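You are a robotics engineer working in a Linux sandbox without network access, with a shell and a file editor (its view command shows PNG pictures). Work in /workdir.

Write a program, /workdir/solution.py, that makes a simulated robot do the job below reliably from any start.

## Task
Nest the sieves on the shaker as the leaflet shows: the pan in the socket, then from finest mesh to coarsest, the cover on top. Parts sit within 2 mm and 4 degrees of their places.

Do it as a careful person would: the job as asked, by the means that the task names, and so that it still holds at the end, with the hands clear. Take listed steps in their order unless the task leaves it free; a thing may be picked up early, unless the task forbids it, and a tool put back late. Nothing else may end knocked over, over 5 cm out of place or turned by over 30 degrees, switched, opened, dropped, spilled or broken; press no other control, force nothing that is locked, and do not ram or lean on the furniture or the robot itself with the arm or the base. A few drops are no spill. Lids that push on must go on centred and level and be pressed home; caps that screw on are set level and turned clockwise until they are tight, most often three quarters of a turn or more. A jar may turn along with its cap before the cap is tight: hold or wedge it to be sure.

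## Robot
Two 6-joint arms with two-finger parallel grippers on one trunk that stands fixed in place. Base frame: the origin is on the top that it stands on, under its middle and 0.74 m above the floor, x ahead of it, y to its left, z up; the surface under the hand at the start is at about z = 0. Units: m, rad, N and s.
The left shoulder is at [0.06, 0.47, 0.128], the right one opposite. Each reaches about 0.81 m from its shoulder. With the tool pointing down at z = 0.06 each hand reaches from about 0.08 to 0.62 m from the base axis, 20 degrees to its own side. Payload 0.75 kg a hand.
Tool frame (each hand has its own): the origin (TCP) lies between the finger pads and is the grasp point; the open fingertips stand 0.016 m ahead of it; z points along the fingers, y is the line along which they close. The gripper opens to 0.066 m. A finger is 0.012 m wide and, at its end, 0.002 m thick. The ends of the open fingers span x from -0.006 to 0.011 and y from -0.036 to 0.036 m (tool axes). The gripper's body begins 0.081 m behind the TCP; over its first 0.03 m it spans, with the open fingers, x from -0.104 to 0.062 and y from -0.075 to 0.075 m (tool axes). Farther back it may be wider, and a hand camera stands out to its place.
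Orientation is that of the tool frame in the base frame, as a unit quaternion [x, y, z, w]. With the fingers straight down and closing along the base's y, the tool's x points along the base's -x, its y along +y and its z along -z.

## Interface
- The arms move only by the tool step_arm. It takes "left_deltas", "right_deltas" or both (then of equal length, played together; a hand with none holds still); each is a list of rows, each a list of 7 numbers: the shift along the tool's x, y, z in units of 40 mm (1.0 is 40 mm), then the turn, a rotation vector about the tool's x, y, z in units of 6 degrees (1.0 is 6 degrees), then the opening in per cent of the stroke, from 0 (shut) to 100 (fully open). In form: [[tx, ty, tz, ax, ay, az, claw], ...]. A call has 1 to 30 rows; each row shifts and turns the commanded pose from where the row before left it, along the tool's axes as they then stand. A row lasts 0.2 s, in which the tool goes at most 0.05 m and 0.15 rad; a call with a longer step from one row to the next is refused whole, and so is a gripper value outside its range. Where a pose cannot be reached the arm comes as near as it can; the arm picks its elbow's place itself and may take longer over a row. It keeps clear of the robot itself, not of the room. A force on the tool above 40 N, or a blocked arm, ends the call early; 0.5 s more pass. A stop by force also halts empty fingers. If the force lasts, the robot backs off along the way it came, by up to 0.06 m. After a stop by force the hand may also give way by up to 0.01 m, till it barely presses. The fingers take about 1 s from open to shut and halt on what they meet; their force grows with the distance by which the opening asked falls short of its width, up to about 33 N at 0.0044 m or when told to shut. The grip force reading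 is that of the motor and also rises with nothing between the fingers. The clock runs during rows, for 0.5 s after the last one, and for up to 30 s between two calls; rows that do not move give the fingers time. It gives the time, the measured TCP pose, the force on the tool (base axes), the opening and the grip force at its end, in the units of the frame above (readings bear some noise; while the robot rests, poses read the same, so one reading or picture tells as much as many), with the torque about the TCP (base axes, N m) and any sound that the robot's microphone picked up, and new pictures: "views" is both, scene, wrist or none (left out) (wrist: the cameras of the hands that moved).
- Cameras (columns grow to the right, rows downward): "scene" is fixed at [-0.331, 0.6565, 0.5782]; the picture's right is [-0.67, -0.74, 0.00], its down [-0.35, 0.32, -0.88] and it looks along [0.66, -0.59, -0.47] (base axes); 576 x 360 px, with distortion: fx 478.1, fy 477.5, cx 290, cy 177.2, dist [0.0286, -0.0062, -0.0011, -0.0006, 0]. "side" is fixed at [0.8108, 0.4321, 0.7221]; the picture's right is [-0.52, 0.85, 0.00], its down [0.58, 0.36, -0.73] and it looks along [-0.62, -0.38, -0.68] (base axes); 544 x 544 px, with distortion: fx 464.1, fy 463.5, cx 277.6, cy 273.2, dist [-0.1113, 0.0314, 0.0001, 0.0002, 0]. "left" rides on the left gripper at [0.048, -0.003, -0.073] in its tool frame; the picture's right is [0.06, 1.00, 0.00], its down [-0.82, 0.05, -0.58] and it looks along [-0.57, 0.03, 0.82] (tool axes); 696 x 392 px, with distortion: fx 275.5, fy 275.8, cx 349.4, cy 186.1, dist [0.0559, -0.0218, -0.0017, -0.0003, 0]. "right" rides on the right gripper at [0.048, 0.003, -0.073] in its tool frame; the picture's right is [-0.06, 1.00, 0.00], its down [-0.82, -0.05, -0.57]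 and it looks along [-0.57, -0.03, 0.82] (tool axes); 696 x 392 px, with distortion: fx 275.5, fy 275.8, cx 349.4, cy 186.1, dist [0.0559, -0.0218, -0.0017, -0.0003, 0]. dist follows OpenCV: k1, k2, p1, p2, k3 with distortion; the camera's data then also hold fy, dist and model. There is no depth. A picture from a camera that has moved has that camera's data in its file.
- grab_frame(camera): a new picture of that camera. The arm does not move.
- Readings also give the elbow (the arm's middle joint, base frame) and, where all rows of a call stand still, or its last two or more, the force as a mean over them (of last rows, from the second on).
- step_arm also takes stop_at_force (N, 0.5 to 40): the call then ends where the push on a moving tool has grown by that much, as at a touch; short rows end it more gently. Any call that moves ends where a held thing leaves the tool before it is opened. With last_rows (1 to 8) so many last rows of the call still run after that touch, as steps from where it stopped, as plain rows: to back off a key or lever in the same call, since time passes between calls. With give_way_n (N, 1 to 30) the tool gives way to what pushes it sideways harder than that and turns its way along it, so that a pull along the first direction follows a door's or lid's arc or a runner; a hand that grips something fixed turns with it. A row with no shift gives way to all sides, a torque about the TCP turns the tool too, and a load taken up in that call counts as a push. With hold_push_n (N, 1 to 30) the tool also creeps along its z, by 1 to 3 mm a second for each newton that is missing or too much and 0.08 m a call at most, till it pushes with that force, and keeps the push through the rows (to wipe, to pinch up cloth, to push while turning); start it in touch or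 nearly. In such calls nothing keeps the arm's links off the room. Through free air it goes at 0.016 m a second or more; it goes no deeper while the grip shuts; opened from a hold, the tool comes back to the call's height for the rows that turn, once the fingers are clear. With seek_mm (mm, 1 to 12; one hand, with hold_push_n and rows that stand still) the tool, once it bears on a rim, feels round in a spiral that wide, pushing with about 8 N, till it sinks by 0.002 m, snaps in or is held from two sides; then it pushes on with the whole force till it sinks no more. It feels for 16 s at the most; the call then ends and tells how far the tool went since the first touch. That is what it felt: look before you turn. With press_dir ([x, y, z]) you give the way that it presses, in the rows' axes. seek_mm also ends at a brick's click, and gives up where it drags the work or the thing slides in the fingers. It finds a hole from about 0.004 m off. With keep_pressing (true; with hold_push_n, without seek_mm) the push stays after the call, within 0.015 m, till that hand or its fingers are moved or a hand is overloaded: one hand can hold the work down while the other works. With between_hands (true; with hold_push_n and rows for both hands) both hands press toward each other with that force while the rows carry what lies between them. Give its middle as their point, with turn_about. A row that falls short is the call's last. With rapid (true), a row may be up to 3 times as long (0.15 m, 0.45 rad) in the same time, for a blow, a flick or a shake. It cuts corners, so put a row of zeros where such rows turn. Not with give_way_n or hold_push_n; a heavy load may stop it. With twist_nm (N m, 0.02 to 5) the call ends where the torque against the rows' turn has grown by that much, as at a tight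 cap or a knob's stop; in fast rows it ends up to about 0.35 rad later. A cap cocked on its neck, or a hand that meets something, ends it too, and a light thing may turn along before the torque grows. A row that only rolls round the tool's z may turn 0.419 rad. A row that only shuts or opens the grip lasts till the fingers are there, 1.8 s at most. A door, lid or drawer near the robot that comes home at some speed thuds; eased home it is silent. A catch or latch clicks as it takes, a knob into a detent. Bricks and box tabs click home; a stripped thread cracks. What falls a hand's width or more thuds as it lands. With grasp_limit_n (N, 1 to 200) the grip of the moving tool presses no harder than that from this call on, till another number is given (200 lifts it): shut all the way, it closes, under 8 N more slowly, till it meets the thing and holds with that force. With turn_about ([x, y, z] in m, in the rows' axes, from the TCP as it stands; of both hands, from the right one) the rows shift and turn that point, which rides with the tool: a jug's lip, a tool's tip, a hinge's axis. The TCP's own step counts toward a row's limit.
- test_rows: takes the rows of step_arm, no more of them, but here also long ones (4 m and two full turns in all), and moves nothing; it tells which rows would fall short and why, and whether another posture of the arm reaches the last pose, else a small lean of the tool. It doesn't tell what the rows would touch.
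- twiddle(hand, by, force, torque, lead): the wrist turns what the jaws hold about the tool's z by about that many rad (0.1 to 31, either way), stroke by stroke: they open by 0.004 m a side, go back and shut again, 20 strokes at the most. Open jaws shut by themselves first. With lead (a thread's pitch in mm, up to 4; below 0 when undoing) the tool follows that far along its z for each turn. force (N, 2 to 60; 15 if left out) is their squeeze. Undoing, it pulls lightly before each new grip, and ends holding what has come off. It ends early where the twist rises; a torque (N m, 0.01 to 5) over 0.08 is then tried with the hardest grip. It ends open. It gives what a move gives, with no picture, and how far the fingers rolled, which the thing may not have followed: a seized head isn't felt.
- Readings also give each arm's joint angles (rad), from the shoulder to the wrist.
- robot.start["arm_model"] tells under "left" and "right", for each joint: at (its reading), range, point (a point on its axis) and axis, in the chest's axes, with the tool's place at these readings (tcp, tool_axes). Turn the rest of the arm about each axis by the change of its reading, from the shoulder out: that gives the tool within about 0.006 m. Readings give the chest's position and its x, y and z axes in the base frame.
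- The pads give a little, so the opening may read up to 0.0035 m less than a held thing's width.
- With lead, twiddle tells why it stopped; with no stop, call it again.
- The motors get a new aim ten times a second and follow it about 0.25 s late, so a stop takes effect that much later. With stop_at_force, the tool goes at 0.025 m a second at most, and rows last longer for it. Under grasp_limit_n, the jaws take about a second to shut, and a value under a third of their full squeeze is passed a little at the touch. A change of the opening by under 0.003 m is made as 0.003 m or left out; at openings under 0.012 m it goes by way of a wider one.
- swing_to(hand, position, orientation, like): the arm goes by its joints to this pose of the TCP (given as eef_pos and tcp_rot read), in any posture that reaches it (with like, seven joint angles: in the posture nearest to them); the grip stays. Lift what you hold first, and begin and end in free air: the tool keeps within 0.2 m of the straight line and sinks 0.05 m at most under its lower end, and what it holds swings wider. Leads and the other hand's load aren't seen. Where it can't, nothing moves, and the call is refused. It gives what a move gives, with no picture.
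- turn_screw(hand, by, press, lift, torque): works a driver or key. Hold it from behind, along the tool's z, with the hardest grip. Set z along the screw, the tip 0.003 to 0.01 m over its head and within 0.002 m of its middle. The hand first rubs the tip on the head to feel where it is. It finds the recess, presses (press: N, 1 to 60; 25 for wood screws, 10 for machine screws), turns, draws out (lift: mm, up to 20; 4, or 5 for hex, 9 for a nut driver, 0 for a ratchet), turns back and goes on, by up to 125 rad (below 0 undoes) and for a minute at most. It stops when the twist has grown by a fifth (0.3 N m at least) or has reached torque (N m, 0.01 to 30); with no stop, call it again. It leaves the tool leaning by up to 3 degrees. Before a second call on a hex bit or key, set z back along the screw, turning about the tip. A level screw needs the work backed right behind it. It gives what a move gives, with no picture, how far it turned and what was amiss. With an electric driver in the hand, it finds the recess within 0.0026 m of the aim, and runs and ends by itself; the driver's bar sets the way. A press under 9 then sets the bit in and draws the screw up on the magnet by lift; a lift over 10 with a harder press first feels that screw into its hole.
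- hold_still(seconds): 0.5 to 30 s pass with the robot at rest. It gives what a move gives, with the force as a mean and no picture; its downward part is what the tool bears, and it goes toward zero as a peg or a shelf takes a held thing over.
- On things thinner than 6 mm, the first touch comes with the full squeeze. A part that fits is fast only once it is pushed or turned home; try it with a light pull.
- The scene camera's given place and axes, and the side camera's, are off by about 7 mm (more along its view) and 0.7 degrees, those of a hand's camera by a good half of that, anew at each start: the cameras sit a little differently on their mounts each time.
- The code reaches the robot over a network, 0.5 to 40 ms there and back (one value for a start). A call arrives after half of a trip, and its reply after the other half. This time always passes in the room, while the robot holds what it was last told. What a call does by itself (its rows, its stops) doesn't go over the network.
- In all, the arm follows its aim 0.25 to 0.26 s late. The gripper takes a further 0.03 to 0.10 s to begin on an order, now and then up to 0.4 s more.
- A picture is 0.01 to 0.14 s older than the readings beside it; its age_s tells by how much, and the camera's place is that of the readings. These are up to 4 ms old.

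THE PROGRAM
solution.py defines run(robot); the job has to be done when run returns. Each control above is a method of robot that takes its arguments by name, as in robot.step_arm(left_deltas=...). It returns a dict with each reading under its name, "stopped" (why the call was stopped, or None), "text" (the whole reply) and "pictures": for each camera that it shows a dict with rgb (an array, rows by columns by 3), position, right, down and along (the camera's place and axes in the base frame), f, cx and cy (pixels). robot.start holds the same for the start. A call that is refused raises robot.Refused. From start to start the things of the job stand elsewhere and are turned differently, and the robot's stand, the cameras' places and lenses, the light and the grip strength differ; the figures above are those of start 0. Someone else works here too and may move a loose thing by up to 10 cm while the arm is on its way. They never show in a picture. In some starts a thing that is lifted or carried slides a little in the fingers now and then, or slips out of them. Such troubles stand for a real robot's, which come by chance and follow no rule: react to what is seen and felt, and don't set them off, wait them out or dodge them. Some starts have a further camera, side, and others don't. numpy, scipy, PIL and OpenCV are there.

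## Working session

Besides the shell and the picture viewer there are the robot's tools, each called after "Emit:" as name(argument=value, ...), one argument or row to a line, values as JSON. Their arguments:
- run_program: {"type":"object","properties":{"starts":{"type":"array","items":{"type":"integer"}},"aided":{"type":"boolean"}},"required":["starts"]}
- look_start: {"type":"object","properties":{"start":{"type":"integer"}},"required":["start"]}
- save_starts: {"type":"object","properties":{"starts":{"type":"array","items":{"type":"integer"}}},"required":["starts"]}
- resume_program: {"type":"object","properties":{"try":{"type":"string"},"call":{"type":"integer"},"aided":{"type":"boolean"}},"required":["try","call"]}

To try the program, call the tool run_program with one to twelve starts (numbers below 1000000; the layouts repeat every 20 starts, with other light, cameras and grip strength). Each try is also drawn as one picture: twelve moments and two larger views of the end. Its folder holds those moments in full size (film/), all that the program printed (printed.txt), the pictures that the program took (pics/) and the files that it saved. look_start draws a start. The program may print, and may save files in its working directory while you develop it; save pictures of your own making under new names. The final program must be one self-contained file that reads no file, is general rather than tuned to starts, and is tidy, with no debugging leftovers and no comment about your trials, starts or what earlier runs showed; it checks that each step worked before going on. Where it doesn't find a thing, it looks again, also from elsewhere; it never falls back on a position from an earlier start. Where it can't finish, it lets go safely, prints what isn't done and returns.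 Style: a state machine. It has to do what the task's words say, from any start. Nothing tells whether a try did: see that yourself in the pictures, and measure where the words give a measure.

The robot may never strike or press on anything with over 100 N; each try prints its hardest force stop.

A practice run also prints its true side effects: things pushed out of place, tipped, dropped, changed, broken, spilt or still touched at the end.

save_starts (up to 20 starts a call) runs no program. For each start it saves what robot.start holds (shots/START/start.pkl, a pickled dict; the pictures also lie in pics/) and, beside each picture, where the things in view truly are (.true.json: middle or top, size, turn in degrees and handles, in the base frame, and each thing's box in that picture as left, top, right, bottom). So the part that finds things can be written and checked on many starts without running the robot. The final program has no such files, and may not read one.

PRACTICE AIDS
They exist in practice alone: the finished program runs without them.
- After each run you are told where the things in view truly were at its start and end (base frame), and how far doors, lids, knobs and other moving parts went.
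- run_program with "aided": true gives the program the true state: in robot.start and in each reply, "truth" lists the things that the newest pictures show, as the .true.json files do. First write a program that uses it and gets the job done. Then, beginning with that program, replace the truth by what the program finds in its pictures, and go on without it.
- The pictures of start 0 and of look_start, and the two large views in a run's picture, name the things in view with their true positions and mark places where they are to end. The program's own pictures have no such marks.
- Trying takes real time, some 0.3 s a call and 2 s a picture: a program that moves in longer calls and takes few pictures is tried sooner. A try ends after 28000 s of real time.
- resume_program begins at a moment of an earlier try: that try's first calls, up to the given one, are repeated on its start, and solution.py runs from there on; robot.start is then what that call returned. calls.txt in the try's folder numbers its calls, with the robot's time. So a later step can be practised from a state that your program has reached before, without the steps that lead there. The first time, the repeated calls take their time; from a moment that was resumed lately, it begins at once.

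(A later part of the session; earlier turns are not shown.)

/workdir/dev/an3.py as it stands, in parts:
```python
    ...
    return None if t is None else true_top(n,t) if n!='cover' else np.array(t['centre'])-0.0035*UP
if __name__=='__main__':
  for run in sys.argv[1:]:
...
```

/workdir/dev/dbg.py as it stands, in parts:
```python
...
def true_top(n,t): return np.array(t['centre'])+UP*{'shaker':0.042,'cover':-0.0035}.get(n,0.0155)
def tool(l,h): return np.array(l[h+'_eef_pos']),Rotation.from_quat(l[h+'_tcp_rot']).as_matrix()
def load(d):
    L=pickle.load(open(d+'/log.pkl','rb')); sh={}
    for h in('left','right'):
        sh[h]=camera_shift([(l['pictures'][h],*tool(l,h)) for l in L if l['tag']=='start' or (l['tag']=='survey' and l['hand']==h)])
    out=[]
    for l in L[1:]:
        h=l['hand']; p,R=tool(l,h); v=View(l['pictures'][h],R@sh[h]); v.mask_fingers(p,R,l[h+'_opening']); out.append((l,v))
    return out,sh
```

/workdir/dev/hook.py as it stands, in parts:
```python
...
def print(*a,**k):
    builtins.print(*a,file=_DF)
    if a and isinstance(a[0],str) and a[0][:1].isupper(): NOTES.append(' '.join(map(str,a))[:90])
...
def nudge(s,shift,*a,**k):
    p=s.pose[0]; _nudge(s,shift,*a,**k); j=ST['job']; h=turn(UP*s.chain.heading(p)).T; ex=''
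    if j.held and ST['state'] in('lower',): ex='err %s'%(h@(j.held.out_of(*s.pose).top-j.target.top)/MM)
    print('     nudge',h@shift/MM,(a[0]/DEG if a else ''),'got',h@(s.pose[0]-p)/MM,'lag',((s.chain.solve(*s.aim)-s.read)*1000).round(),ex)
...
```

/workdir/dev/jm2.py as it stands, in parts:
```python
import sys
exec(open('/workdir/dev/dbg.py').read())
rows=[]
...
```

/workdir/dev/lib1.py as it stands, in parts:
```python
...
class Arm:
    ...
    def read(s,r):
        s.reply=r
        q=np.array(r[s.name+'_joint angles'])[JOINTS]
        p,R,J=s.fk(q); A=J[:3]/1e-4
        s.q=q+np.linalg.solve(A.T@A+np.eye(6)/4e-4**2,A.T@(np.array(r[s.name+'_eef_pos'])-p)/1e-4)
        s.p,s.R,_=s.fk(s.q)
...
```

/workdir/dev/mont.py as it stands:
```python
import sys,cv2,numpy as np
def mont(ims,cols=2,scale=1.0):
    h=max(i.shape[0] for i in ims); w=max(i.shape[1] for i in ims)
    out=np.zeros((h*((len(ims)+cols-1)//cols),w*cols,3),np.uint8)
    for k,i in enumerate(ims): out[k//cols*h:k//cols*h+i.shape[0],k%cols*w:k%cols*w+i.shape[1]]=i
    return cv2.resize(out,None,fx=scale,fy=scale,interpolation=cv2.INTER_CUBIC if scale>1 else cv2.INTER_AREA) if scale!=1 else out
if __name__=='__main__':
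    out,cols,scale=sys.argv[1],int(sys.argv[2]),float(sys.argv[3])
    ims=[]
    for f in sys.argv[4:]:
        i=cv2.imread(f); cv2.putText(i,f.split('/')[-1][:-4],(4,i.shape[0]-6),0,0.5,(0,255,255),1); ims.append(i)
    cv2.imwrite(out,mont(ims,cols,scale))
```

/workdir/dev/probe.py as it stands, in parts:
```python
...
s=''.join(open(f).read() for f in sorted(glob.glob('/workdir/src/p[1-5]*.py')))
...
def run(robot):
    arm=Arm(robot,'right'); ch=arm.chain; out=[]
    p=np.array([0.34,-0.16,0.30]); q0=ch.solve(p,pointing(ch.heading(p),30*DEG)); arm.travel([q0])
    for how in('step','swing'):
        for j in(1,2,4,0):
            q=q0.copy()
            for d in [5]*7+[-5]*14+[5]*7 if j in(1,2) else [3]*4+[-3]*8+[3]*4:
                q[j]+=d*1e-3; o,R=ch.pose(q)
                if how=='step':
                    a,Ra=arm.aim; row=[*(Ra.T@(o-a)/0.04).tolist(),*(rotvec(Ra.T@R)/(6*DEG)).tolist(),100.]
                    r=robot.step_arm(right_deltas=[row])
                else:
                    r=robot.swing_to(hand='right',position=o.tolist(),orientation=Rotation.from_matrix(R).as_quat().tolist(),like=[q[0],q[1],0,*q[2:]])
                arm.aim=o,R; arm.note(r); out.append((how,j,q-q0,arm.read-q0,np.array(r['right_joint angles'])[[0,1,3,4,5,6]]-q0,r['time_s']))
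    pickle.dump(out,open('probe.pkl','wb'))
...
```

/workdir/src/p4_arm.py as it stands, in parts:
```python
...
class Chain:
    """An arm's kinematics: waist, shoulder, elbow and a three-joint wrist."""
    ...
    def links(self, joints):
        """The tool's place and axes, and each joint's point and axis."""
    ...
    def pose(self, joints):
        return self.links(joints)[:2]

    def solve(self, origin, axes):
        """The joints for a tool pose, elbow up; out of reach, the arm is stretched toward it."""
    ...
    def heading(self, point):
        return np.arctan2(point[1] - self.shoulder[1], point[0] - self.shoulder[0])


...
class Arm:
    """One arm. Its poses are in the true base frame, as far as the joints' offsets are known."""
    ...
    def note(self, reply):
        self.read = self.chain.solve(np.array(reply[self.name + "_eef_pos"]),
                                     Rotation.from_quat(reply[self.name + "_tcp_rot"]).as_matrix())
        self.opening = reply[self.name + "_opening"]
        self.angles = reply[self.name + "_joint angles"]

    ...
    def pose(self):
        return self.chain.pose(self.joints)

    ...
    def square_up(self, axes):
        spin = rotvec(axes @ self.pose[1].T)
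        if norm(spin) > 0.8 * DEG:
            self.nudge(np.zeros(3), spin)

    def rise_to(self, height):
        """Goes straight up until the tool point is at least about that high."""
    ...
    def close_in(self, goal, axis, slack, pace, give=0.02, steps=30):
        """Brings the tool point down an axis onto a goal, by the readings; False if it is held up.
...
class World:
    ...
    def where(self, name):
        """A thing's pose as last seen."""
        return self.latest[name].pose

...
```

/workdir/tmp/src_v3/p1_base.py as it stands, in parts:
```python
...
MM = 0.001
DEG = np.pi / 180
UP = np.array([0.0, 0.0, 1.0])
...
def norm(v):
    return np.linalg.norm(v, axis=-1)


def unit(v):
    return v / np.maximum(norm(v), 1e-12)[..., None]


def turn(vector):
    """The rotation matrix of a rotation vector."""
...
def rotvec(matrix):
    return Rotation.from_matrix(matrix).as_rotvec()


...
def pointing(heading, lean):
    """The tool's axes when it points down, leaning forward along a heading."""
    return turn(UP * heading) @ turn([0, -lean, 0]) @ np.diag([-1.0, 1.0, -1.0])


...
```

```bash
cd /workdir && cat > dev/armsim.py <<'EOF'
exec(open('/workdir/dev/dbg.py').read())
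START=pickle.load(open('/workdir/shots/0/start.pkl','rb'))
class Fake:
    Refused=KeyError
    def __init__(s,rng,name,q,R):
        s.start=START; s.ch=Chain(START,name); s.name=name; s.rng=rng; s.cmd=s.ch.pose(q); s.calls=0; s.track=[]
        k=rng.uniform(0.8,1.4)
        s.half=np.array([2.5,k*(8+20*R),rng.uniform(5,14),2,2.5,1.5])*1e-3; s.mid=np.array([0,-20*R+rng.normal()*4,rng.normal()*6,rng.normal()*5,-3,0])*1e-3
        s.q=q-s.mid+s.half*rng.choice([-1,1],6); s.e=np.zeros(3); s.zero=rng.uniform(0,1,6)
    def reply(s):
        g=1.534e-3; o,R=s.ch.pose((np.round(s.q/g+s.zero)-s.zero)*g)
        return {s.name+'_eef_pos':o.round(4),s.name+'_tcp_rot':Rotation.from_matrix(R).as_quat().round(3),s.name+'_opening':0.057,s.name+'_joint angles':None,'stopped':None,'text':''}
    def step_arm(s,**k):
        s.calls+=1
        for row in list(k.values())[0]:
            o,R=s.cmd; s.cmd=o+R@np.array(row[:3])*0.04,R@turn(np.array(row[3:6])*6*DEG)
            s.e=0.6*s.e+0.8*s.rng.normal(size=3)*2.2e-3
            c=s.ch.solve(s.cmd[0],turn(s.e)@s.cmd[1])-s.mid
            s.q=np.clip(s.q,c-s.half,c+s.half); s.track.append(s.ch.pose(s.q)[0])
        return s.reply()
CASES=[('right',(0.34,-0.04,0.30),35),('right',(0.234,-0.09,0.28),25),('left',(0.29,-0.05,0.125),25),('left',(0.35,-0.09,0.175),45),('left',(0.29,-0.05,0.25),40),('right',(0.3,-0.05,0.15),20)]
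def trial(seed,case,fn,lift):
    rng=np.random.default_rng(seed); name,p,lean=case; p=np.array(p); ch=Chain(START,name); h=ch.heading(p); axes=pointing(h,lean*DEG); side=1 if name=='left' else -1
    o=p+turn(UP*h)@[-0.016,0.068*side,0.031]; q=ch.solve(o,pointing(ch.heading(o),lean*DEG))
    r=Fake(rng,name,q,norm((ch.links(q)[2][4]-ch.shoulder)[:2])); arm=Arm(r,name); arm.aim=r.cmd; arm.note(r.reply()); arm.claw=0
    fn(arm,p,axes); T=np.array(r.track)-p; inside=T[:,2]<0.007; n=r.calls; end=T[-1]
    worst=norm(T[inside,:2]).max() if inside.any() else np.nan; tilt=norm(rotvec(ch.pose(r.q)[1]@axes.T)[:2])/DEG
    r.track=[]; lift(arm); U=np.array(r.track)-p; U=np.vstack([end,U]); U=np.concatenate([np.linspace(a,b,6) for a,b in zip(U,U[1:])]); ins=U[:,2]<0.007
    return worst/MM,norm(end[:2])/MM,end[2]/MM,-T[:,2].min()/MM,tilt,n,norm(U[ins,:2]).max()/MM if ins.any() else 0,r.calls-n
def report(tag,fn,lift,N=25):
    R=np.array([[trial(s,c,fn,lift) for s in range(N)] for c in CASES]); A=R.reshape(-1,8); P=lambda i,q:np.nanpercentile(A[:,i],q)
    print('%-22s inside %.1f/%.1f/%.1f end %.2f/%.1f z %.1f..%.1f press %.1f tilt %.1f calls %.0f/%.0f | lift %.1f/%.1f calls %.0f'%(tag,P(0,50),P(0,90),P(0,99),np.sqrt((A[:,1]**2).mean()),P(1,99),P(2,2),P(2,98),P(3,98),P(4,98),P(5,50),P(5,95),P(6,50),P(6,95),P(7,50)),'worst by case',np.nanpercentile(R[:,:,0],90,1).round(1))
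def current(arm,p,axes):
    arm.rise_to(p[2]+0.028); arm.nudge((p-arm.pose[0])*[1,1,0],rotvec(axes@arm.pose[1].T)); arm.square_up(axes)
    arm.close_in(p+0.016*UP,UP,1.2*MM,6*MM)
    if arm.close_in(p+0.009*UP,UP,0.8*MM,3*MM): arm.close_in(p+1.2*MM*UP,UP,0.45*MM,3*MM,6*MM,14)
def rise(arm): arm.rise_to(arm.pose[0][2]+0.03)
if __name__=='__main__': report('current',current,rise)
EOF
time python3 dev/armsim.py
```

```text
current                inside 0.7/1.6/70.8 end 0.46/1.6 z -6.2..3.7 press 6.2 tilt 3.0 calls 17/26 | lift 2.6/5.2 calls 2 worst by case [ 1.6  1.   1.6 69.4  1.6  0.8]
real	0m3.947s
user	0m3.843s
sys	0m0.258s
```

```bash
cd /workdir && cat > dev/ctl.py <<'EOF'
__name__='x'; exec(open('/workdir/dev/armsim.py').read())
def make(frac=0.6,least=2*MM,boost=0.0,cone=0.25,tol=0.9*MM,dead=0.5,urgemax=1):
    def steer(self,goal,axis,slack,pace,give=0.02,steps=30):
        pressed=0; level=(self.pose[0]-goal)@axis; extra=np.zeros(6); urge=1
        for _ in range(steps):
            here,axes,points,hinges=self.chain.links(self.joints); q=self.joints
            drop=(here-goal)@axis; aside=goal-here+drop*axis
            if abs(drop)<tol and norm(aside)<slack: return True
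            if norm(aside)<1.5*slack+cone*abs(drop):
                level=min(level,drop,key=abs); level=np.sign(level)*max(abs(level)-pace,0)
            shift=aside*(norm(aside)>dead*slack)*urge+(level-drop)*axis
            dq=self.chain.solve(here+shift,axes)-q; lever=norm(np.cross(hinges,here-points))
            k=min(1,max(least,frac*abs(drop))/max((abs(dq)*lever).max(),1e-9)); shift*=k; dq*=k
            if boost:
                extra=np.where(extra*dq>0,extra,0)
                self.nudge(shift,start=self.chain.pose(self.chain.solve(*self.aim)+extra))
                moved=self.joints-q; extra=np.where((abs(moved)<1e-3)&(abs(dq)>1e-3),np.sign(dq)*boost,0)*[0,1,0.5,0,0,0]
            else: self.nudge(shift)
            m=self.pose[0]-here
            urge=min(urge+1,urgemax) if m@unit(aside)<0.3*norm(aside) and norm(aside)>slack else 1
        return False
    return steer
def seq(steer,high=0.028,mid=0.016):
    def fn(arm,p,axes):
        arm.rise_to(p[2]+high); arm.nudge((p-arm.pose[0])*[1,1,0],rotvec(axes@arm.pose[1].T)); arm.square_up(axes)
        steer(arm,p+mid*UP,UP,1.2*MM,6*MM)
        if steer(arm,p+0.0095*UP,UP,0.8*MM,3*MM): steer(arm,p+1.5*MM*UP,UP,0.45*MM,3*MM,6*MM,16)
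    def lift(arm):
        steer(arm,arm.pose[0]+0.009*UP,UP,1*MM,2*MM,steps=20); arm.rise_to(arm.pose[0][2]+0.03)
    return fn,lift
if len(sys.argv)<2:
  for kw in [dict(),dict(frac=0.45),dict(frac=0.45,least=1.5*MM),dict(boost=0.004),dict(frac=0.45,boost=0.004),dict(frac=0.45,urgemax=2),dict(frac=0.3,least=2.5*MM),dict(frac=0.45,cone=0.12),dict(frac=0.45,dead=0)]:
    report(str(kw)[-22:],*seq(make(**kw),0.04))
EOF
time python3 dev/ctl.py
```

```text
{}                     inside 0.6/2.4/70.7 end 0.50/1.7 z 0.6..8.4 press 2.5 tilt 3.2 calls 21/34 | lift 2.1/3.8 calls 10 worst by case [ 1.5  1.2  3.1 69.4  2.4  2.7]
{'frac': 0.45}         inside 0.9/2.8/70.7 end 0.71/2.4 z -1.2..7.6 press 3.3 tilt 3.2 calls 25/48 | lift 2.1/3.7 calls 10 worst by case [ 1.5  1.2  3.2 69.4  2.5  3.3]
0.45, 'least': 0.0015} inside 0.8/2.7/70.7 end 0.68/2.3 z -1.8..5.8 press 2.5 tilt 3.2 calls 26/51 | lift 2.3/4.1 calls 12 worst by case [ 1.2  1.4  2.4 69.4  2.6  2.9]
{'boost': 0.004}       inside 1.5/3.0/70.7 end 0.66/1.8 z -0.5..11.5 press 4.4 tilt 2.0 calls 26/49 | lift 1.7/3.3 calls 8 worst by case [ 2.1  2.   3.3 69.4  2.4  2.7]
 0.45, 'boost': 0.004} inside 1.4/3.1/70.7 end 0.79/2.3 z -1.1..6.8 press 3.8 tilt 1.9 calls 29/52 | lift 1.8/3.2 calls 9 worst by case [ 1.6  2.2  3.7 69.4  2.5  2.6]
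': 0.45, 'urgemax': 2} inside 1.0/2.4/70.7 end 0.69/2.3 z -1.5..11.4 press 3.6 tilt 3.2 calls 25/45 | lift 2.0/3.8 calls 11 worst by case [ 1.4  1.3  2.6 69.4  2.3  2.3]
 0.3, 'least': 0.0025} inside 0.7/2.6/70.7 end 0.55/2.0 z 0.5..8.7 press 2.3 tilt 3.3 calls 26/47 | lift 2.2/4.0 calls 13 worst by case [ 1.2  1.1  2.5 69.4  2.6  2.7]
': 0.45, 'cone': 0.12} inside 0.8/2.8/70.7 end 0.67/2.4 z -1.2..7.6 press 3.3 tilt 3.2 calls 25/48 | lift 2.1/3.7 calls 10 worst by case [ 1.4  1.2  3.2 69.4  2.5  3.3]
rac': 0.45, 'dead': 0} inside 0.8/2.8/70.7 end 0.70/2.6 z -1.1..8.8 press 3.1 tilt 3.2 calls 25/53 | lift 2.1/4.0 calls 11 worst by case [ 1.4  1.2  3.3 69.4  2.6  2.5]
real	1m4.496s
user	1m2.200s
sys	0m1.944s
```

```bash
cd /workdir && ls && ls src dev runs | head -100 && wc -l src/* && cat src/p1_base.py src/p4_arm.py
```

```text
dev
pics
runs
shots
solution.py
src
start0
tmp
dev:
an1.py
an2.py
an3.py
an4.py
an5.py
an6.py
an7.py
armsim.py
brief.py
build.py
crop.py
ctl.py
dbg.py
exp2.py
exp3.py
exp4.py
fing.py
fing2.py
fits.py
fp.py
geo.py
hook.py
jm.py
jm2.py
lib0.py
lib1.py
mont.py
ov.py
ov2.py
plancheck.py
probe.py
ratio.py
rings.py
sc.py
scanstat.py
scanview.py
show.py
side.py
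side2.py
t1.py
t2.py
t3.py
t4.py
t5.py
t6.py
t7.py
t8.py
t9.py

runs:
002_start0
003_start0
004_start1
005_start1
006_start1
007_start13
007_start16
007_start18
007_start2
007_start6
007_start9
008_start2
009_start1
009_start13
009_start16
009_start18
009_start3
009_start6
010_start13
011_start13
012_start13
013_start13
014_start1
014_start13
014_start16
014_start24
014_start25
014_start27
014_start28
014_start30
014_start31
014_start32
015_start13
015_start16
015_start20
015_start22
015_start23
015_start25
015_start26
015_start30
015_start31
015_start35
015_start37
015_start39
016_start13

src:
p1_base.py
p2_vision.py
   63 src/p1_base.py
  301 src/p2_vision.py
  124 src/p3_find.py
  281 src/p4_arm.py
  152 src/p5_plan.py
  411 src/p6_job.py
 1332 total
from collections import Counter
from contextlib import suppress
from dataclasses import dataclass, replace

import cv2
import numpy as np
from scipy.spatial.transform import Rotation

MM = 0.001
DEG = np.pi / 180
UP = np.array([0.0, 0.0, 1.0])


# ---------------------------------------------------------------- geometry

def norm(v):
    return np.linalg.norm(v, axis=-1)


def unit(v):
    return v / np.maximum(norm(v), 1e-12)[..., None]


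def turn(vector):
    """The rotation matrix of a rotation vector."""
    angle = norm(vector)
    if angle < 1e-12:
        return np.eye(3)
    x, y, z = np.asarray(vector) / angle
    cross = np.array([[0, -z, y], [z, 0, -x], [-y, x, 0]])
    return np.eye(3) + np.sin(angle) * cross + (1 - np.cos(angle)) * cross @ cross


def rotvec(matrix):
    return Rotation.from_matrix(matrix).as_rotvec()


def swing(a, b):
    """The rotation vector of the shortest turn from unit vector a to b."""
    axis = np.cross(a, b)
    return unit(axis) * np.arctan2(norm(axis), a @ b)


def pointing(heading, lean):
    """The tool's axes when it points down, leaning forward along a heading."""
    return turn(UP * heading) @ turn([0, -lean, 0]) @ np.diag([-1.0, 1.0, -1.0])


@dataclass(frozen=True)
class Pose:
    """Where a round part is: the middle of its upper face, and its axis."""
    top: np.ndarray
    axis: np.ndarray

    def out_of(self, origin, axes):
        return Pose(origin + axes @ self.top, axes @ self.axis)

    def into(self, origin, axes):
        return Pose(axes.T @ (self.top - origin), axes.T @ self.axis)

    def raised(self, height):
        return Pose(self.top + height * self.axis, self.axis)


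# ---------------------------------------------------------------- the arms

class Chain:
    """An arm's kinematics: waist, shoulder, elbow and a three-joint wrist."""

    def __init__(self, start, name):
        model, real = start["arm_model"][name], [0, 1, 3, 4, 5, 6]
        chest, chest_axes = np.array(start["chest position"]), np.array(start["chest axes"])
        self.points = np.array(model["point"])[real] @ chest_axes + chest
        self.axes = unit(np.array(model["axis"])[real] @ chest_axes)
        self.tcp = np.array(model["tcp"]) @ chest_axes + chest
        self.tool = Rotation.from_matrix((np.array(model["tool_axes"]) @ chest_axes).T).as_matrix()
        self.limits = np.array(model["range"])[real].T
        self.tcp, self.tool, self.points, self.axes = self.links(-np.array(model["at"])[real])
        self.shoulder = self.points[1]
        self.signs = np.sign(self.axes.sum(1))
        upper, lower = self.points[2] - self.shoulder, self.points[4] - self.points[2]
        self.lengths = norm(upper), norm(lower)
        self.crooks = np.arctan2(upper[0], upper[2]), np.arctan2(lower[0], lower[2])
        self.wrist = self.tool.T @ (self.points[4] - self.tcp)

    def links(self, joints):
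        """The tool's place and axes, and each joint's point and axis."""
        rotation, shift, points, axes = np.eye(3), np.zeros(3), [], []
        for angle, point, axis in zip(joints, self.points, self.axes):
            points.append(rotation @ point + shift)
            axes.append(rotation @ axis)
            rotation = rotation @ turn(axis * angle)
            shift = points[-1] - rotation @ point
        return rotation @ self.tcp + shift, rotation @ self.tool, np.array(points), np.array(axes)

    def pose(self, joints):
        return self.links(joints)[:2]

    def solve(self, origin, axes):
        """The joints for a tool pose, elbow up; out of reach, the arm is stretched toward it."""
        x, y, z = origin + axes @ self.wrist - self.shoulder
        a, b = self.lengths
        bend = np.arccos(np.clip((x * x + y * y + z * z - a * a - b * b) / (2 * a * b), -1, 1))
        waist = np.arctan2(y, x)
        lift = np.arctan2(np.hypot(x, y), z) - np.arctan2(b * np.sin(bend), a + b * np.cos(bend)) - self.crooks[0]
        elbow = bend + self.crooks[0] - self.crooks[1]
        rest = (turn(UP * waist) @ turn([0, lift + elbow, 0])).T @ axes @ self.tool.T
        return self.signs * [waist, lift, elbow, np.arctan2(rest[1, 2], rest[0, 2]),
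                             np.arccos(np.clip(rest[2, 2], -1, 1)), np.arctan2(rest[2, 1], -rest[2, 0])]

    def within_reach(self, origin, axes):
        """A tool pose, drawn in toward the shoulder if the arm would have to be stretched for it."""
        x, y, z = origin + axes @ self.wrist - self.shoulder
        a, b = self.lengths
        farthest = np.sqrt(max(a * a + b * b + 2 * a * b * np.cos(0.35) - z * z, 0))
        return origin - unit(np.array([x, y, 0])) * max(np.hypot(x, y) - farthest, 0), axes

    def bend(self, joints):
        """How far (rad) the elbow is from straight."""
        return abs(joints[2]) - self.crooks[0] + self.crooks[1]

    def ease(self, joints):
        """How far (rad) a posture is from joint limits, a stretched arm and a straight wrist."""
        x, y, _ = self.links(joints)[2][4] - self.shoulder
        return min((joints - self.limits[0]).min(), (self.limits[1] - joints).min(), self.bend(joints) - 0.4,
                   abs(joints[4]) - 0.15, 2.0 - abs(joints[3]), 1.9 - abs(joints[0]), 5 * (np.hypot(x, y) - 0.09))

    def heading(self, point):
        return np.arctan2(point[1] - self.shoulder[1], point[0] - self.shoulder[0])


class Interrupted(Exception):
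    """A move ended early."""


class Arm:
    """One arm. Its poses are in the true base frame, as far as the joints' offsets are known."""

    def __init__(self, robot, name):
        self.robot, self.name, self.chain = robot, name, Chain(robot.start, name)
        self.side = 1 if name == "left" else -1
        self.offsets = np.zeros(6)
        self.claw = 100.0
        self.note(robot.start)
        self.aim = self.chain.pose(self.read)
        camera = View(robot.start["pictures"][name])
        self.mount = self.aim[1].T @ (camera.eye - self.aim[0]), camera.axes @ self.aim[1]
        self.shift = np.zeros(3)

    def note(self, reply):
        self.read = self.chain.solve(np.array(reply[self.name + "_eef_pos"]),
                                     Rotation.from_quat(reply[self.name + "_tcp_rot"]).as_matrix())
        self.opening = reply[self.name + "_opening"]
        self.angles = reply[self.name + "_joint angles"]

    @property
    def joints(self):
        return self.read + self.offsets

    @property
    def pose(self):
        return self.chain.pose(self.joints)

    def shoot(self):
        """A picture of the hand's camera, and the joints as they read for it."""
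        picture = self.robot.grab_frame(camera=self.name)["pictures"][self.name]
        axes = np.array([picture[k] for k in ("right", "down", "along")]).T @ self.mount[1]
        self.read = self.chain.solve(picture["position"] - axes @ self.mount[0], axes)
        return picture, self.read, self.opening

    def view(self, shot=None):
        picture, read, opening = shot or self.shoot()
        origin, axes = self.chain.pose(read + self.offsets)
        view = View(picture)
        view.eye, view.axes = origin + axes @ (self.mount[0] + self.shift), self.mount[1] @ axes.T
        view.arm, view.read, view.tool = self, read, (origin, axes)
        view.mask_fingers(origin, axes, opening)
        return view

    def play(self, aims):
        """Sends the commanded pose through a list of poses, as the motors reckon them."""
        rows = []
        for origin, axes in (self.chain.within_reach(*aim) for aim in aims):
            start, start_axes = self.aim
            spin = rotvec(start_axes.T @ axes)
            count = int(max(norm(origin - start) / 0.045, norm(spin) / 0.13)) + 1
            for i in range(count):
                shift = (start_axes @ turn(spin * i / count)).T @ (origin - start) / count
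                rows.append([*(shift / 0.04).tolist(), *(spin / count / (6 * DEG)).tolist(), self.claw])
            self.aim = origin, axes
        for first in range(0, len(rows), 30):
            reply = self.robot.step_arm(**{self.name + "_deltas": rows[first:first + 30]})
            self.note(reply)
            if reply["stopped"] or "out of reach" in reply["text"]:
                self.aim = self.chain.pose(self.read)
                raise Interrupted(reply["stopped"] or "the pose is out of reach")

    def resume(self):
        """After a stop, gives the motors a command that is known again."""
        origin, axes = self.aim
        try:
            self.note(self.robot.swing_to(hand=self.name, position=origin.tolist(), like=self.angles,
                                          orientation=Rotation.from_matrix(axes).as_quat().tolist()))
        except self.robot.Refused:
            self.aim = self.chain.pose(self.read)

    def travel(self, postures):
        """Goes through postures, each leg straight in the joints, eased at its ends."""
        aims, here = [], self.chain.solve(*self.aim)
        for posture in postures:
            leg = posture - self.offsets - here
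            length = norm(self.chain.pose(here + leg)[0] - self.chain.pose(here)[0])
            share = np.linspace(0, 1, int(max(length / 0.025, norm(leg) / 0.1)) + 3)[1:]
            aims += [self.chain.pose(here + leg * s) for s in 0.5 * share + 0.25 * (1 - np.cos(np.pi * share))]
            here = here + leg
        self.play(aims)

    def nudge(self, shift, spin=np.zeros(3), start=None):
        """Shifts the command, and turns it about the tool point."""
        count = int(max(norm(shift) / 0.008, norm(spin) / 0.03)) + 1
        origin, axes = start or self.aim
        self.play([(origin + shift * s, turn(spin * s) @ axes)
                   for s in np.linspace(0, 1, count + 1)[start is None:]])

    def square_up(self, axes):
        spin = rotvec(axes @ self.pose[1].T)
        if norm(spin) > 0.8 * DEG:
            self.nudge(np.zeros(3), spin)

    def rise_to(self, height):
        """Goes straight up until the tool point is at least about that high."""
        for _ in range(3):
            short = height - self.pose[0][2]
            if short > 3 * MM:
                # The shoulder's slack is taken up first, or the elbow would lead and push the tool aside.
                joints = self.chain.solve(*self.aim)
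                joints[1] = min(joints[1], self.read[1] - 0.01)
                self.nudge(UP * min(short + 4 * MM, 0.1), start=self.chain.pose(joints))

    def close_in(self, goal, axis, slack, pace, give=0.02, steps=30):
        """Brings the tool point down an axis onto a goal, by the readings; False if it is held up.

        The joints stick, so the steps shrink toward the goal, and grow sideways while nothing moves.
        It is held up when the command has gone down by `give` and the tool has not followed.
        """
        pressed, urge = 0.0, 1.0
        for _ in range(steps):
            before = self.pose[0]
            drop = (before - goal) @ axis
            aside = goal - before + drop * axis
            if drop < 0.7 * MM and norm(aside) < slack:
                return True
            centred = norm(aside) < 1.5 * slack + 0.25 * drop
            step = np.clip(0.55 * drop, 1.2 * MM, pace) if centred and drop >= 0.7 * MM else 0.0
            steer = min(urge * norm(aside), max(norm(aside), 1.2 * MM)) if norm(aside) > 0.5 * slack else 0.0
            self.nudge(steer * unit(aside) - step * axis)
            moved = self.pose[0] - before
            urge = min(urge + 1, 3) if moved @ unit(aside) < 0.3 * norm(aside) and norm(aside) > slack else 1.0
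            pressed = pressed + step if -moved @ axis < 0.25 * step else 0.0 if step else pressed
            if pressed > give:
                return False
        return drop < 2 * MM and norm(aside) < 3 * slack

    def set_claw(self, opening):
        self.claw = float(100 * opening / FULL_OPENING)
        self.play([self.aim] * 2)


# ---------------------------------------------------------------- what has been seen

@dataclass
class Sighting:
    name: str
    arm: Arm
    read: np.ndarray    # the joints as they read
    seen: Pose          # in the tool frame
    track: int          # the same for as long as the thing has not moved
    upright: bool

    @property
    def pose(self):
        return self.seen.out_of(*self.arm.chain.pose(self.read + self.arm.offsets))


class World:
    """Where things were last seen. Things seen twice, or standing level, calibrate the arms."""

    OFFSET_DOUBT = np.array([1.0, 0.7, 0.8, 2.0, 2.0, 3.0]) * DEG

    def __init__(self, arms):
        self.arms, self.sightings, self.latest, self.places = arms, [], {}, {}
        self.traces = {}    # where to begin looking for what has gone

    def where(self, name):
        """A thing's pose as last seen."""
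        return self.latest[name].pose

    def place(self, name):
        """A thing's top by all its sightings together."""
        return self.places.get(self.latest[name].track, self.where(name).top)

    def forget(self, name):
        if name in self.latest:
            self.traces[name] = self.latest.pop(name).pose.top

    def record(self, name, view, pose, same_within):
        last = self.latest.get(name)
        unmoved = last is not None and norm(last.pose.top - pose.top) < same_within
        self.latest[name] = Sighting(name, view.arm, view.read, pose.into(*view.tool),
                                     last.track if unmoved else len(self.sightings), pose.axis[2] > np.cos(8 * DEG))
        self.sightings.append(self.latest[name])

    def calibrate(self):
        """Robust least squares for the joints' offsets, with each track's place as an unknown."""
        tracks = sorted({s.track for s in self.sightings})
        size = 12 + 3 * len(tracks)
        rows, sides = [], []
        for s in self.sightings:
            origin, axes, points, hinges = s.arm.chain.links(s.read + s.arm.offsets)
            pose, ray = s.seen.out_of(origin, axes), axes @ (s.seen.top - s.arm.mount[0])
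            column, place, distance = 6 * self.arms.index(s.arm), 12 + 3 * tracks.index(s.track), norm(ray)
            row = np.zeros((5, size))
            row[:3, column:column + 6] = np.cross(hinges, pose.top - points).T
            row[:3, place:place + 3] = -np.eye(3)
            row[3:, column:column + 6] = np.cross(hinges, pose.axis).T[:2]
            depth, weight = np.outer(ray, ray) / distance ** 2, np.zeros((5, 5))
            weight[:3, :3] = (np.eye(3) - depth) / (MM + 0.002 * distance) + depth / (MM + 0.04 * distance ** 2)
            weight[3:, 3:] = np.eye(2) * s.upright / ((0.6 + 3 * distance) * DEG)
            rows.append(weight @ row)
            sides.append(weight @ (row[:, column:column + 6] @ s.arm.offsets - np.r_[pose.top, pose.axis[:2]]))
        if not rows:
            return
        rows, sides = np.array(rows), np.array(sides)
        prior = np.diag(np.r_[np.tile(self.OFFSET_DOUBT, 2) ** -2.0, np.full(size - 12, 1e-3)])
        trust = np.ones_like(sides)
        for _ in range(8):
            weighted = (rows * trust[..., None]).reshape(-1, size)
            solution = np.linalg.solve(weighted.T @ rows.reshape(-1, size) + prior, weighted.T @ sides.ravel())
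            misfit = rows @ solution - sides
            trust = np.repeat(1 / (1 + np.stack([norm(misfit[:, :3]), norm(misfit[:, 3:])], 1) ** 2 / 4), (3, 2), 1)
        for i, arm in enumerate(self.arms):
            arm.offsets = solution[6 * i:6 * i + 6]
        self.places = dict(zip(tracks, solution[12:].reshape(-1, 3)))
```

```bash
cd /workdir && cat src/p5_plan.py
```

```text
# ---------------------------------------------------------------- planning

@dataclass(frozen=True)
class Kind:
    """How a kind of part is held and seated (m)."""
    shape: Shape
    width: float    # between the fingers
    crest: float    # its highest point, over its upper face
    tips: float     # the fingertips in the grip, over its upper face
    rise: float     # its upper face when seated, over that of what it sits in
    dip: float      # how far it then reaches into that
    slack: float    # how well the arm has to centre it once it is in; the socket guides the pan


PAN_KIND = Kind(PAN, 58 * MM, 0.0, -15.5 * MM, 19 * MM, 12 * MM, 3 * MM)
SIEVE_KIND = Kind(SIEVE, 58 * MM, 0.0, -19 * MM, 24 * MM, 7 * MM, 0.45 * MM)
COVER_KIND = Kind(COVER, 18 * MM, 17 * MM, 4.5 * MM, 3 * MM, 7 * MM, 0.45 * MM)

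# From the bottom up: the pan, the 63, 90, 125, 180, 250, 355 and 500 micron sieves, the cover.
NEST = ("pan", "purple", "blue", "green", "yellow", "orange", "red", "black", "cover")
KINDS = {name: {"pan": PAN_KIND, "cover": COVER_KIND}.get(name, SIEVE_KIND) for name in NEST}

# In the tool frame: the middle of the pads, the fingertips' lower corner, points on the outside of the open hand.
PAD, TIP = MM * np.array([(3, 0, 6), (9, 0, 16)])
HAND = MM * np.array(
    [(x, side * y, z) for side in (-1, 1)
     for xs, y, z in (((-3, 10), 36, 16), ((-5, 13), 39, 3), ((-7, 16), 43, -12), ((-10, 21), 48, -30),
                      ((-14, 28), 65, -55), ((-25, 10, 45), 75, -81), ((-25, 45), 75, -111), ((-104, -60, 62), 25, -81),
                      ((-104, 62), 25, -111), ((55,), 15, -65), ((-40, 40), 35, -150), ((-40, 40), 35, -200))
     for x in xs])


def clearance(points, posts):
    """The least distance from points to the table and to upright cylinders (x, y, radius, top)."""
    aside = norm(points[:, None, :2] - posts[:, :2]) - posts[:, 2]
    above = points[:, None, 2] - posts[:, 3]
    outside = np.hypot(np.maximum(aside, 0), np.maximum(above, 0))
    return min((outside + np.minimum(np.maximum(aside, above), 0)).min(), points[:, 2].min() + 0.006)


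def hand_clearance(arm, joints, posts, load=np.zeros((0, 3))):
    origin, axes, points, _ = arm.chain.links(joints)
    forearm = np.linspace(points[2], points[4], 5) - 0.045 * UP
    return clearance(np.vstack([origin + np.vstack([HAND, load]) @ axes.T, forearm]), posts)


def grip_for(kind, lean):
    """Where a part belongs in the tool frame when the tool leans so far from the part's axis."""
    axis = np.array([-np.sin(lean), 0, -np.cos(lean)])
    return Pose(PAD + ((TIP - PAD) @ axis - kind.tips) * axis, axis)


def tool_for(grip, goal, heading):
    """The tool pose that puts a part, held with this grip, at a goal."""
    axes = pointing(heading, np.arctan2(-grip.axis[0], -grip.axis[2]))
    axes = turn(swing(axes @ grip.axis, UP)) @ axes
    axes = turn(swing(UP, goal.axis)) @ axes
    return goal.top - axes @ grip.top, axes


def hover_for(origin, axes, axis):
    """The pose before a grasp from which the camera sees the whole part."""
    return origin + 0.028 * axis - 0.025 * axes[:, 2], axes


@dataclass(frozen=True)
class Grasp:
    cost: float
    arm: Arm
    heading: float
    grip: Pose


def plan_grasp(arm, kind, pose, seat, posts, tried):
    """The best heading and lean with which an arm can both take a part and bring it to its seat."""
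    chain, options = arm.chain, []
    for lean in np.arange(15, 56, 5) * DEG:
        grip = grip_for(kind, lean)
        over_seat = chain.solve(*tool_for(grip, seat.raised(0.035), chain.heading(seat.top)))
        if chain.ease(over_seat) < 0:
            continue
        # A stretched arm sags and overshoots; leaning the tool lets the elbow bend.
        strain = (max(0.3 - chain.ease(over_seat), 0) / 0.15) ** 2 + (max(1 - chain.bend(over_seat), 0) / 0.2) ** 2
        for swerve in np.arange(-120, 121, 10) * DEG:
            heading = chain.heading(pose.top) + swerve
            origin, axes = tool_for(grip, pose, heading)
            postures = [chain.solve(*tool) for tool in ((origin, axes), hover_for(origin, axes, pose.axis))]
            ease = min(chain.ease(joints) for joints in postures)
            if ease < 0:
                continue
            room = min(hand_clearance(arm, joints, posts) for joints in postures)
            cost = (((lean - 25 * DEG) / (20 * DEG)) ** 2 + (swerve / (60 * DEG)) ** 2 + strain
                    + (max(0.3 - ease, 0) / 0.15) ** 2 + (max(0.018 - room, 0) / 0.006) ** 2
                    + 30 * max(-axes[0, 2] - 0.1, 0) ** 2
                    + sum(2 * np.exp(-((heading - old.heading) / (25 * DEG)) ** 2) for old in tried if old.arm is arm))
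            options.append(Grasp(cost, arm, heading, grip))
    return min(options, key=lambda option: option.cost, default=None)


def plan_look(arm, point, distance, posts):
    """A posture whose camera looks down on a point, as steeply as the arm can."""
    chain, options = arm.chain, []
    for lean in np.arange(-10, 46, 5) * DEG:
        for swerve in np.arange(-90, 91, 30) * DEG:
            axes = pointing(chain.heading(point) + swerve, lean)
            joints = chain.solve(point - axes @ (arm.mount[0] + distance * unit(np.array([-0.38, 0, 1]))), axes)
            ease = chain.ease(joints)
            if ease > 0:
                room = hand_clearance(arm, joints, posts)
                options.append((lean + 0.5 * abs(swerve) + 2 * max(0.2 - ease, 0) + 100 * max(0.03 - room, 0), joints))
    return min(options, key=lambda option: option[0])[1] if options else None


def plan_side_look(arm, socket, posts):
    """A posture whose camera sees the nest from the side, about at right angles to the other hand's view."""
    options = []
    for heading in -arm.side * np.arange(45, 81, 5) * DEG:
        joints = arm.chain.solve(socket + turn(UP * heading) @ [-0.13, 0, 0.15], pointing(heading, 30 * DEG))
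        room, ease = hand_clearance(arm, joints, posts), arm.chain.ease(joints)
        options.append((abs(heading) + 2 * max(0.2 - ease, 0) + 100 * max(0.035 - room, 0), joints))
    return min(options, key=lambda option: option[0])[1]


def plan_route(arm, goal, posts, load):
    """Postures that lead to a goal, by way of higher or nearer ones where things are in the way."""
    chain = arm.chain

    def detours(joints):
        origin, axes = chain.pose(joints)
        inward = unit((chain.shoulder - origin) * [1, 1, 0])
        vias = [chain.solve(origin + up * UP + back * inward, axes)
                for up, back in ((0.05, 0), (0.12, 0), (0.03, 0.08), (0.1, 0.12), (0.22, 0.05))]
        return [[]] + [[via] for via in vias if chain.ease(via) > -0.05]

    legs = {}

    def cost(route):
        for a, b in zip(route, route[1:]):
            if (id(a), id(b)) not in legs:
                length = norm(chain.pose(a)[0] - chain.pose(b)[0]) + 0.1 * norm(a - b)
                steps = np.linspace(a, b, int(length / 0.02) + 3)[1:-1]
                rooms = np.array([hand_clearance(arm, joints, posts, load) for joints in steps])
                legs[id(a), id(b)] = 0.05 + length + 300 * (np.maximum(0.035 - rooms, 0) ** 2).sum()
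        return sum(legs[id(a), id(b)] for a, b in zip(route, route[1:]))

    here = arm.joints
    if cost([here, goal]) < 0.07 + norm(chain.pose(here)[0] - chain.pose(goal)[0]) + 0.1 * norm(here - goal):
        return [goal]
    firsts, lasts = detours(here), detours(goal)
    return min(([here] + first + last + [goal] for first in firsts for last in lasts), key=cost)[1:]
```

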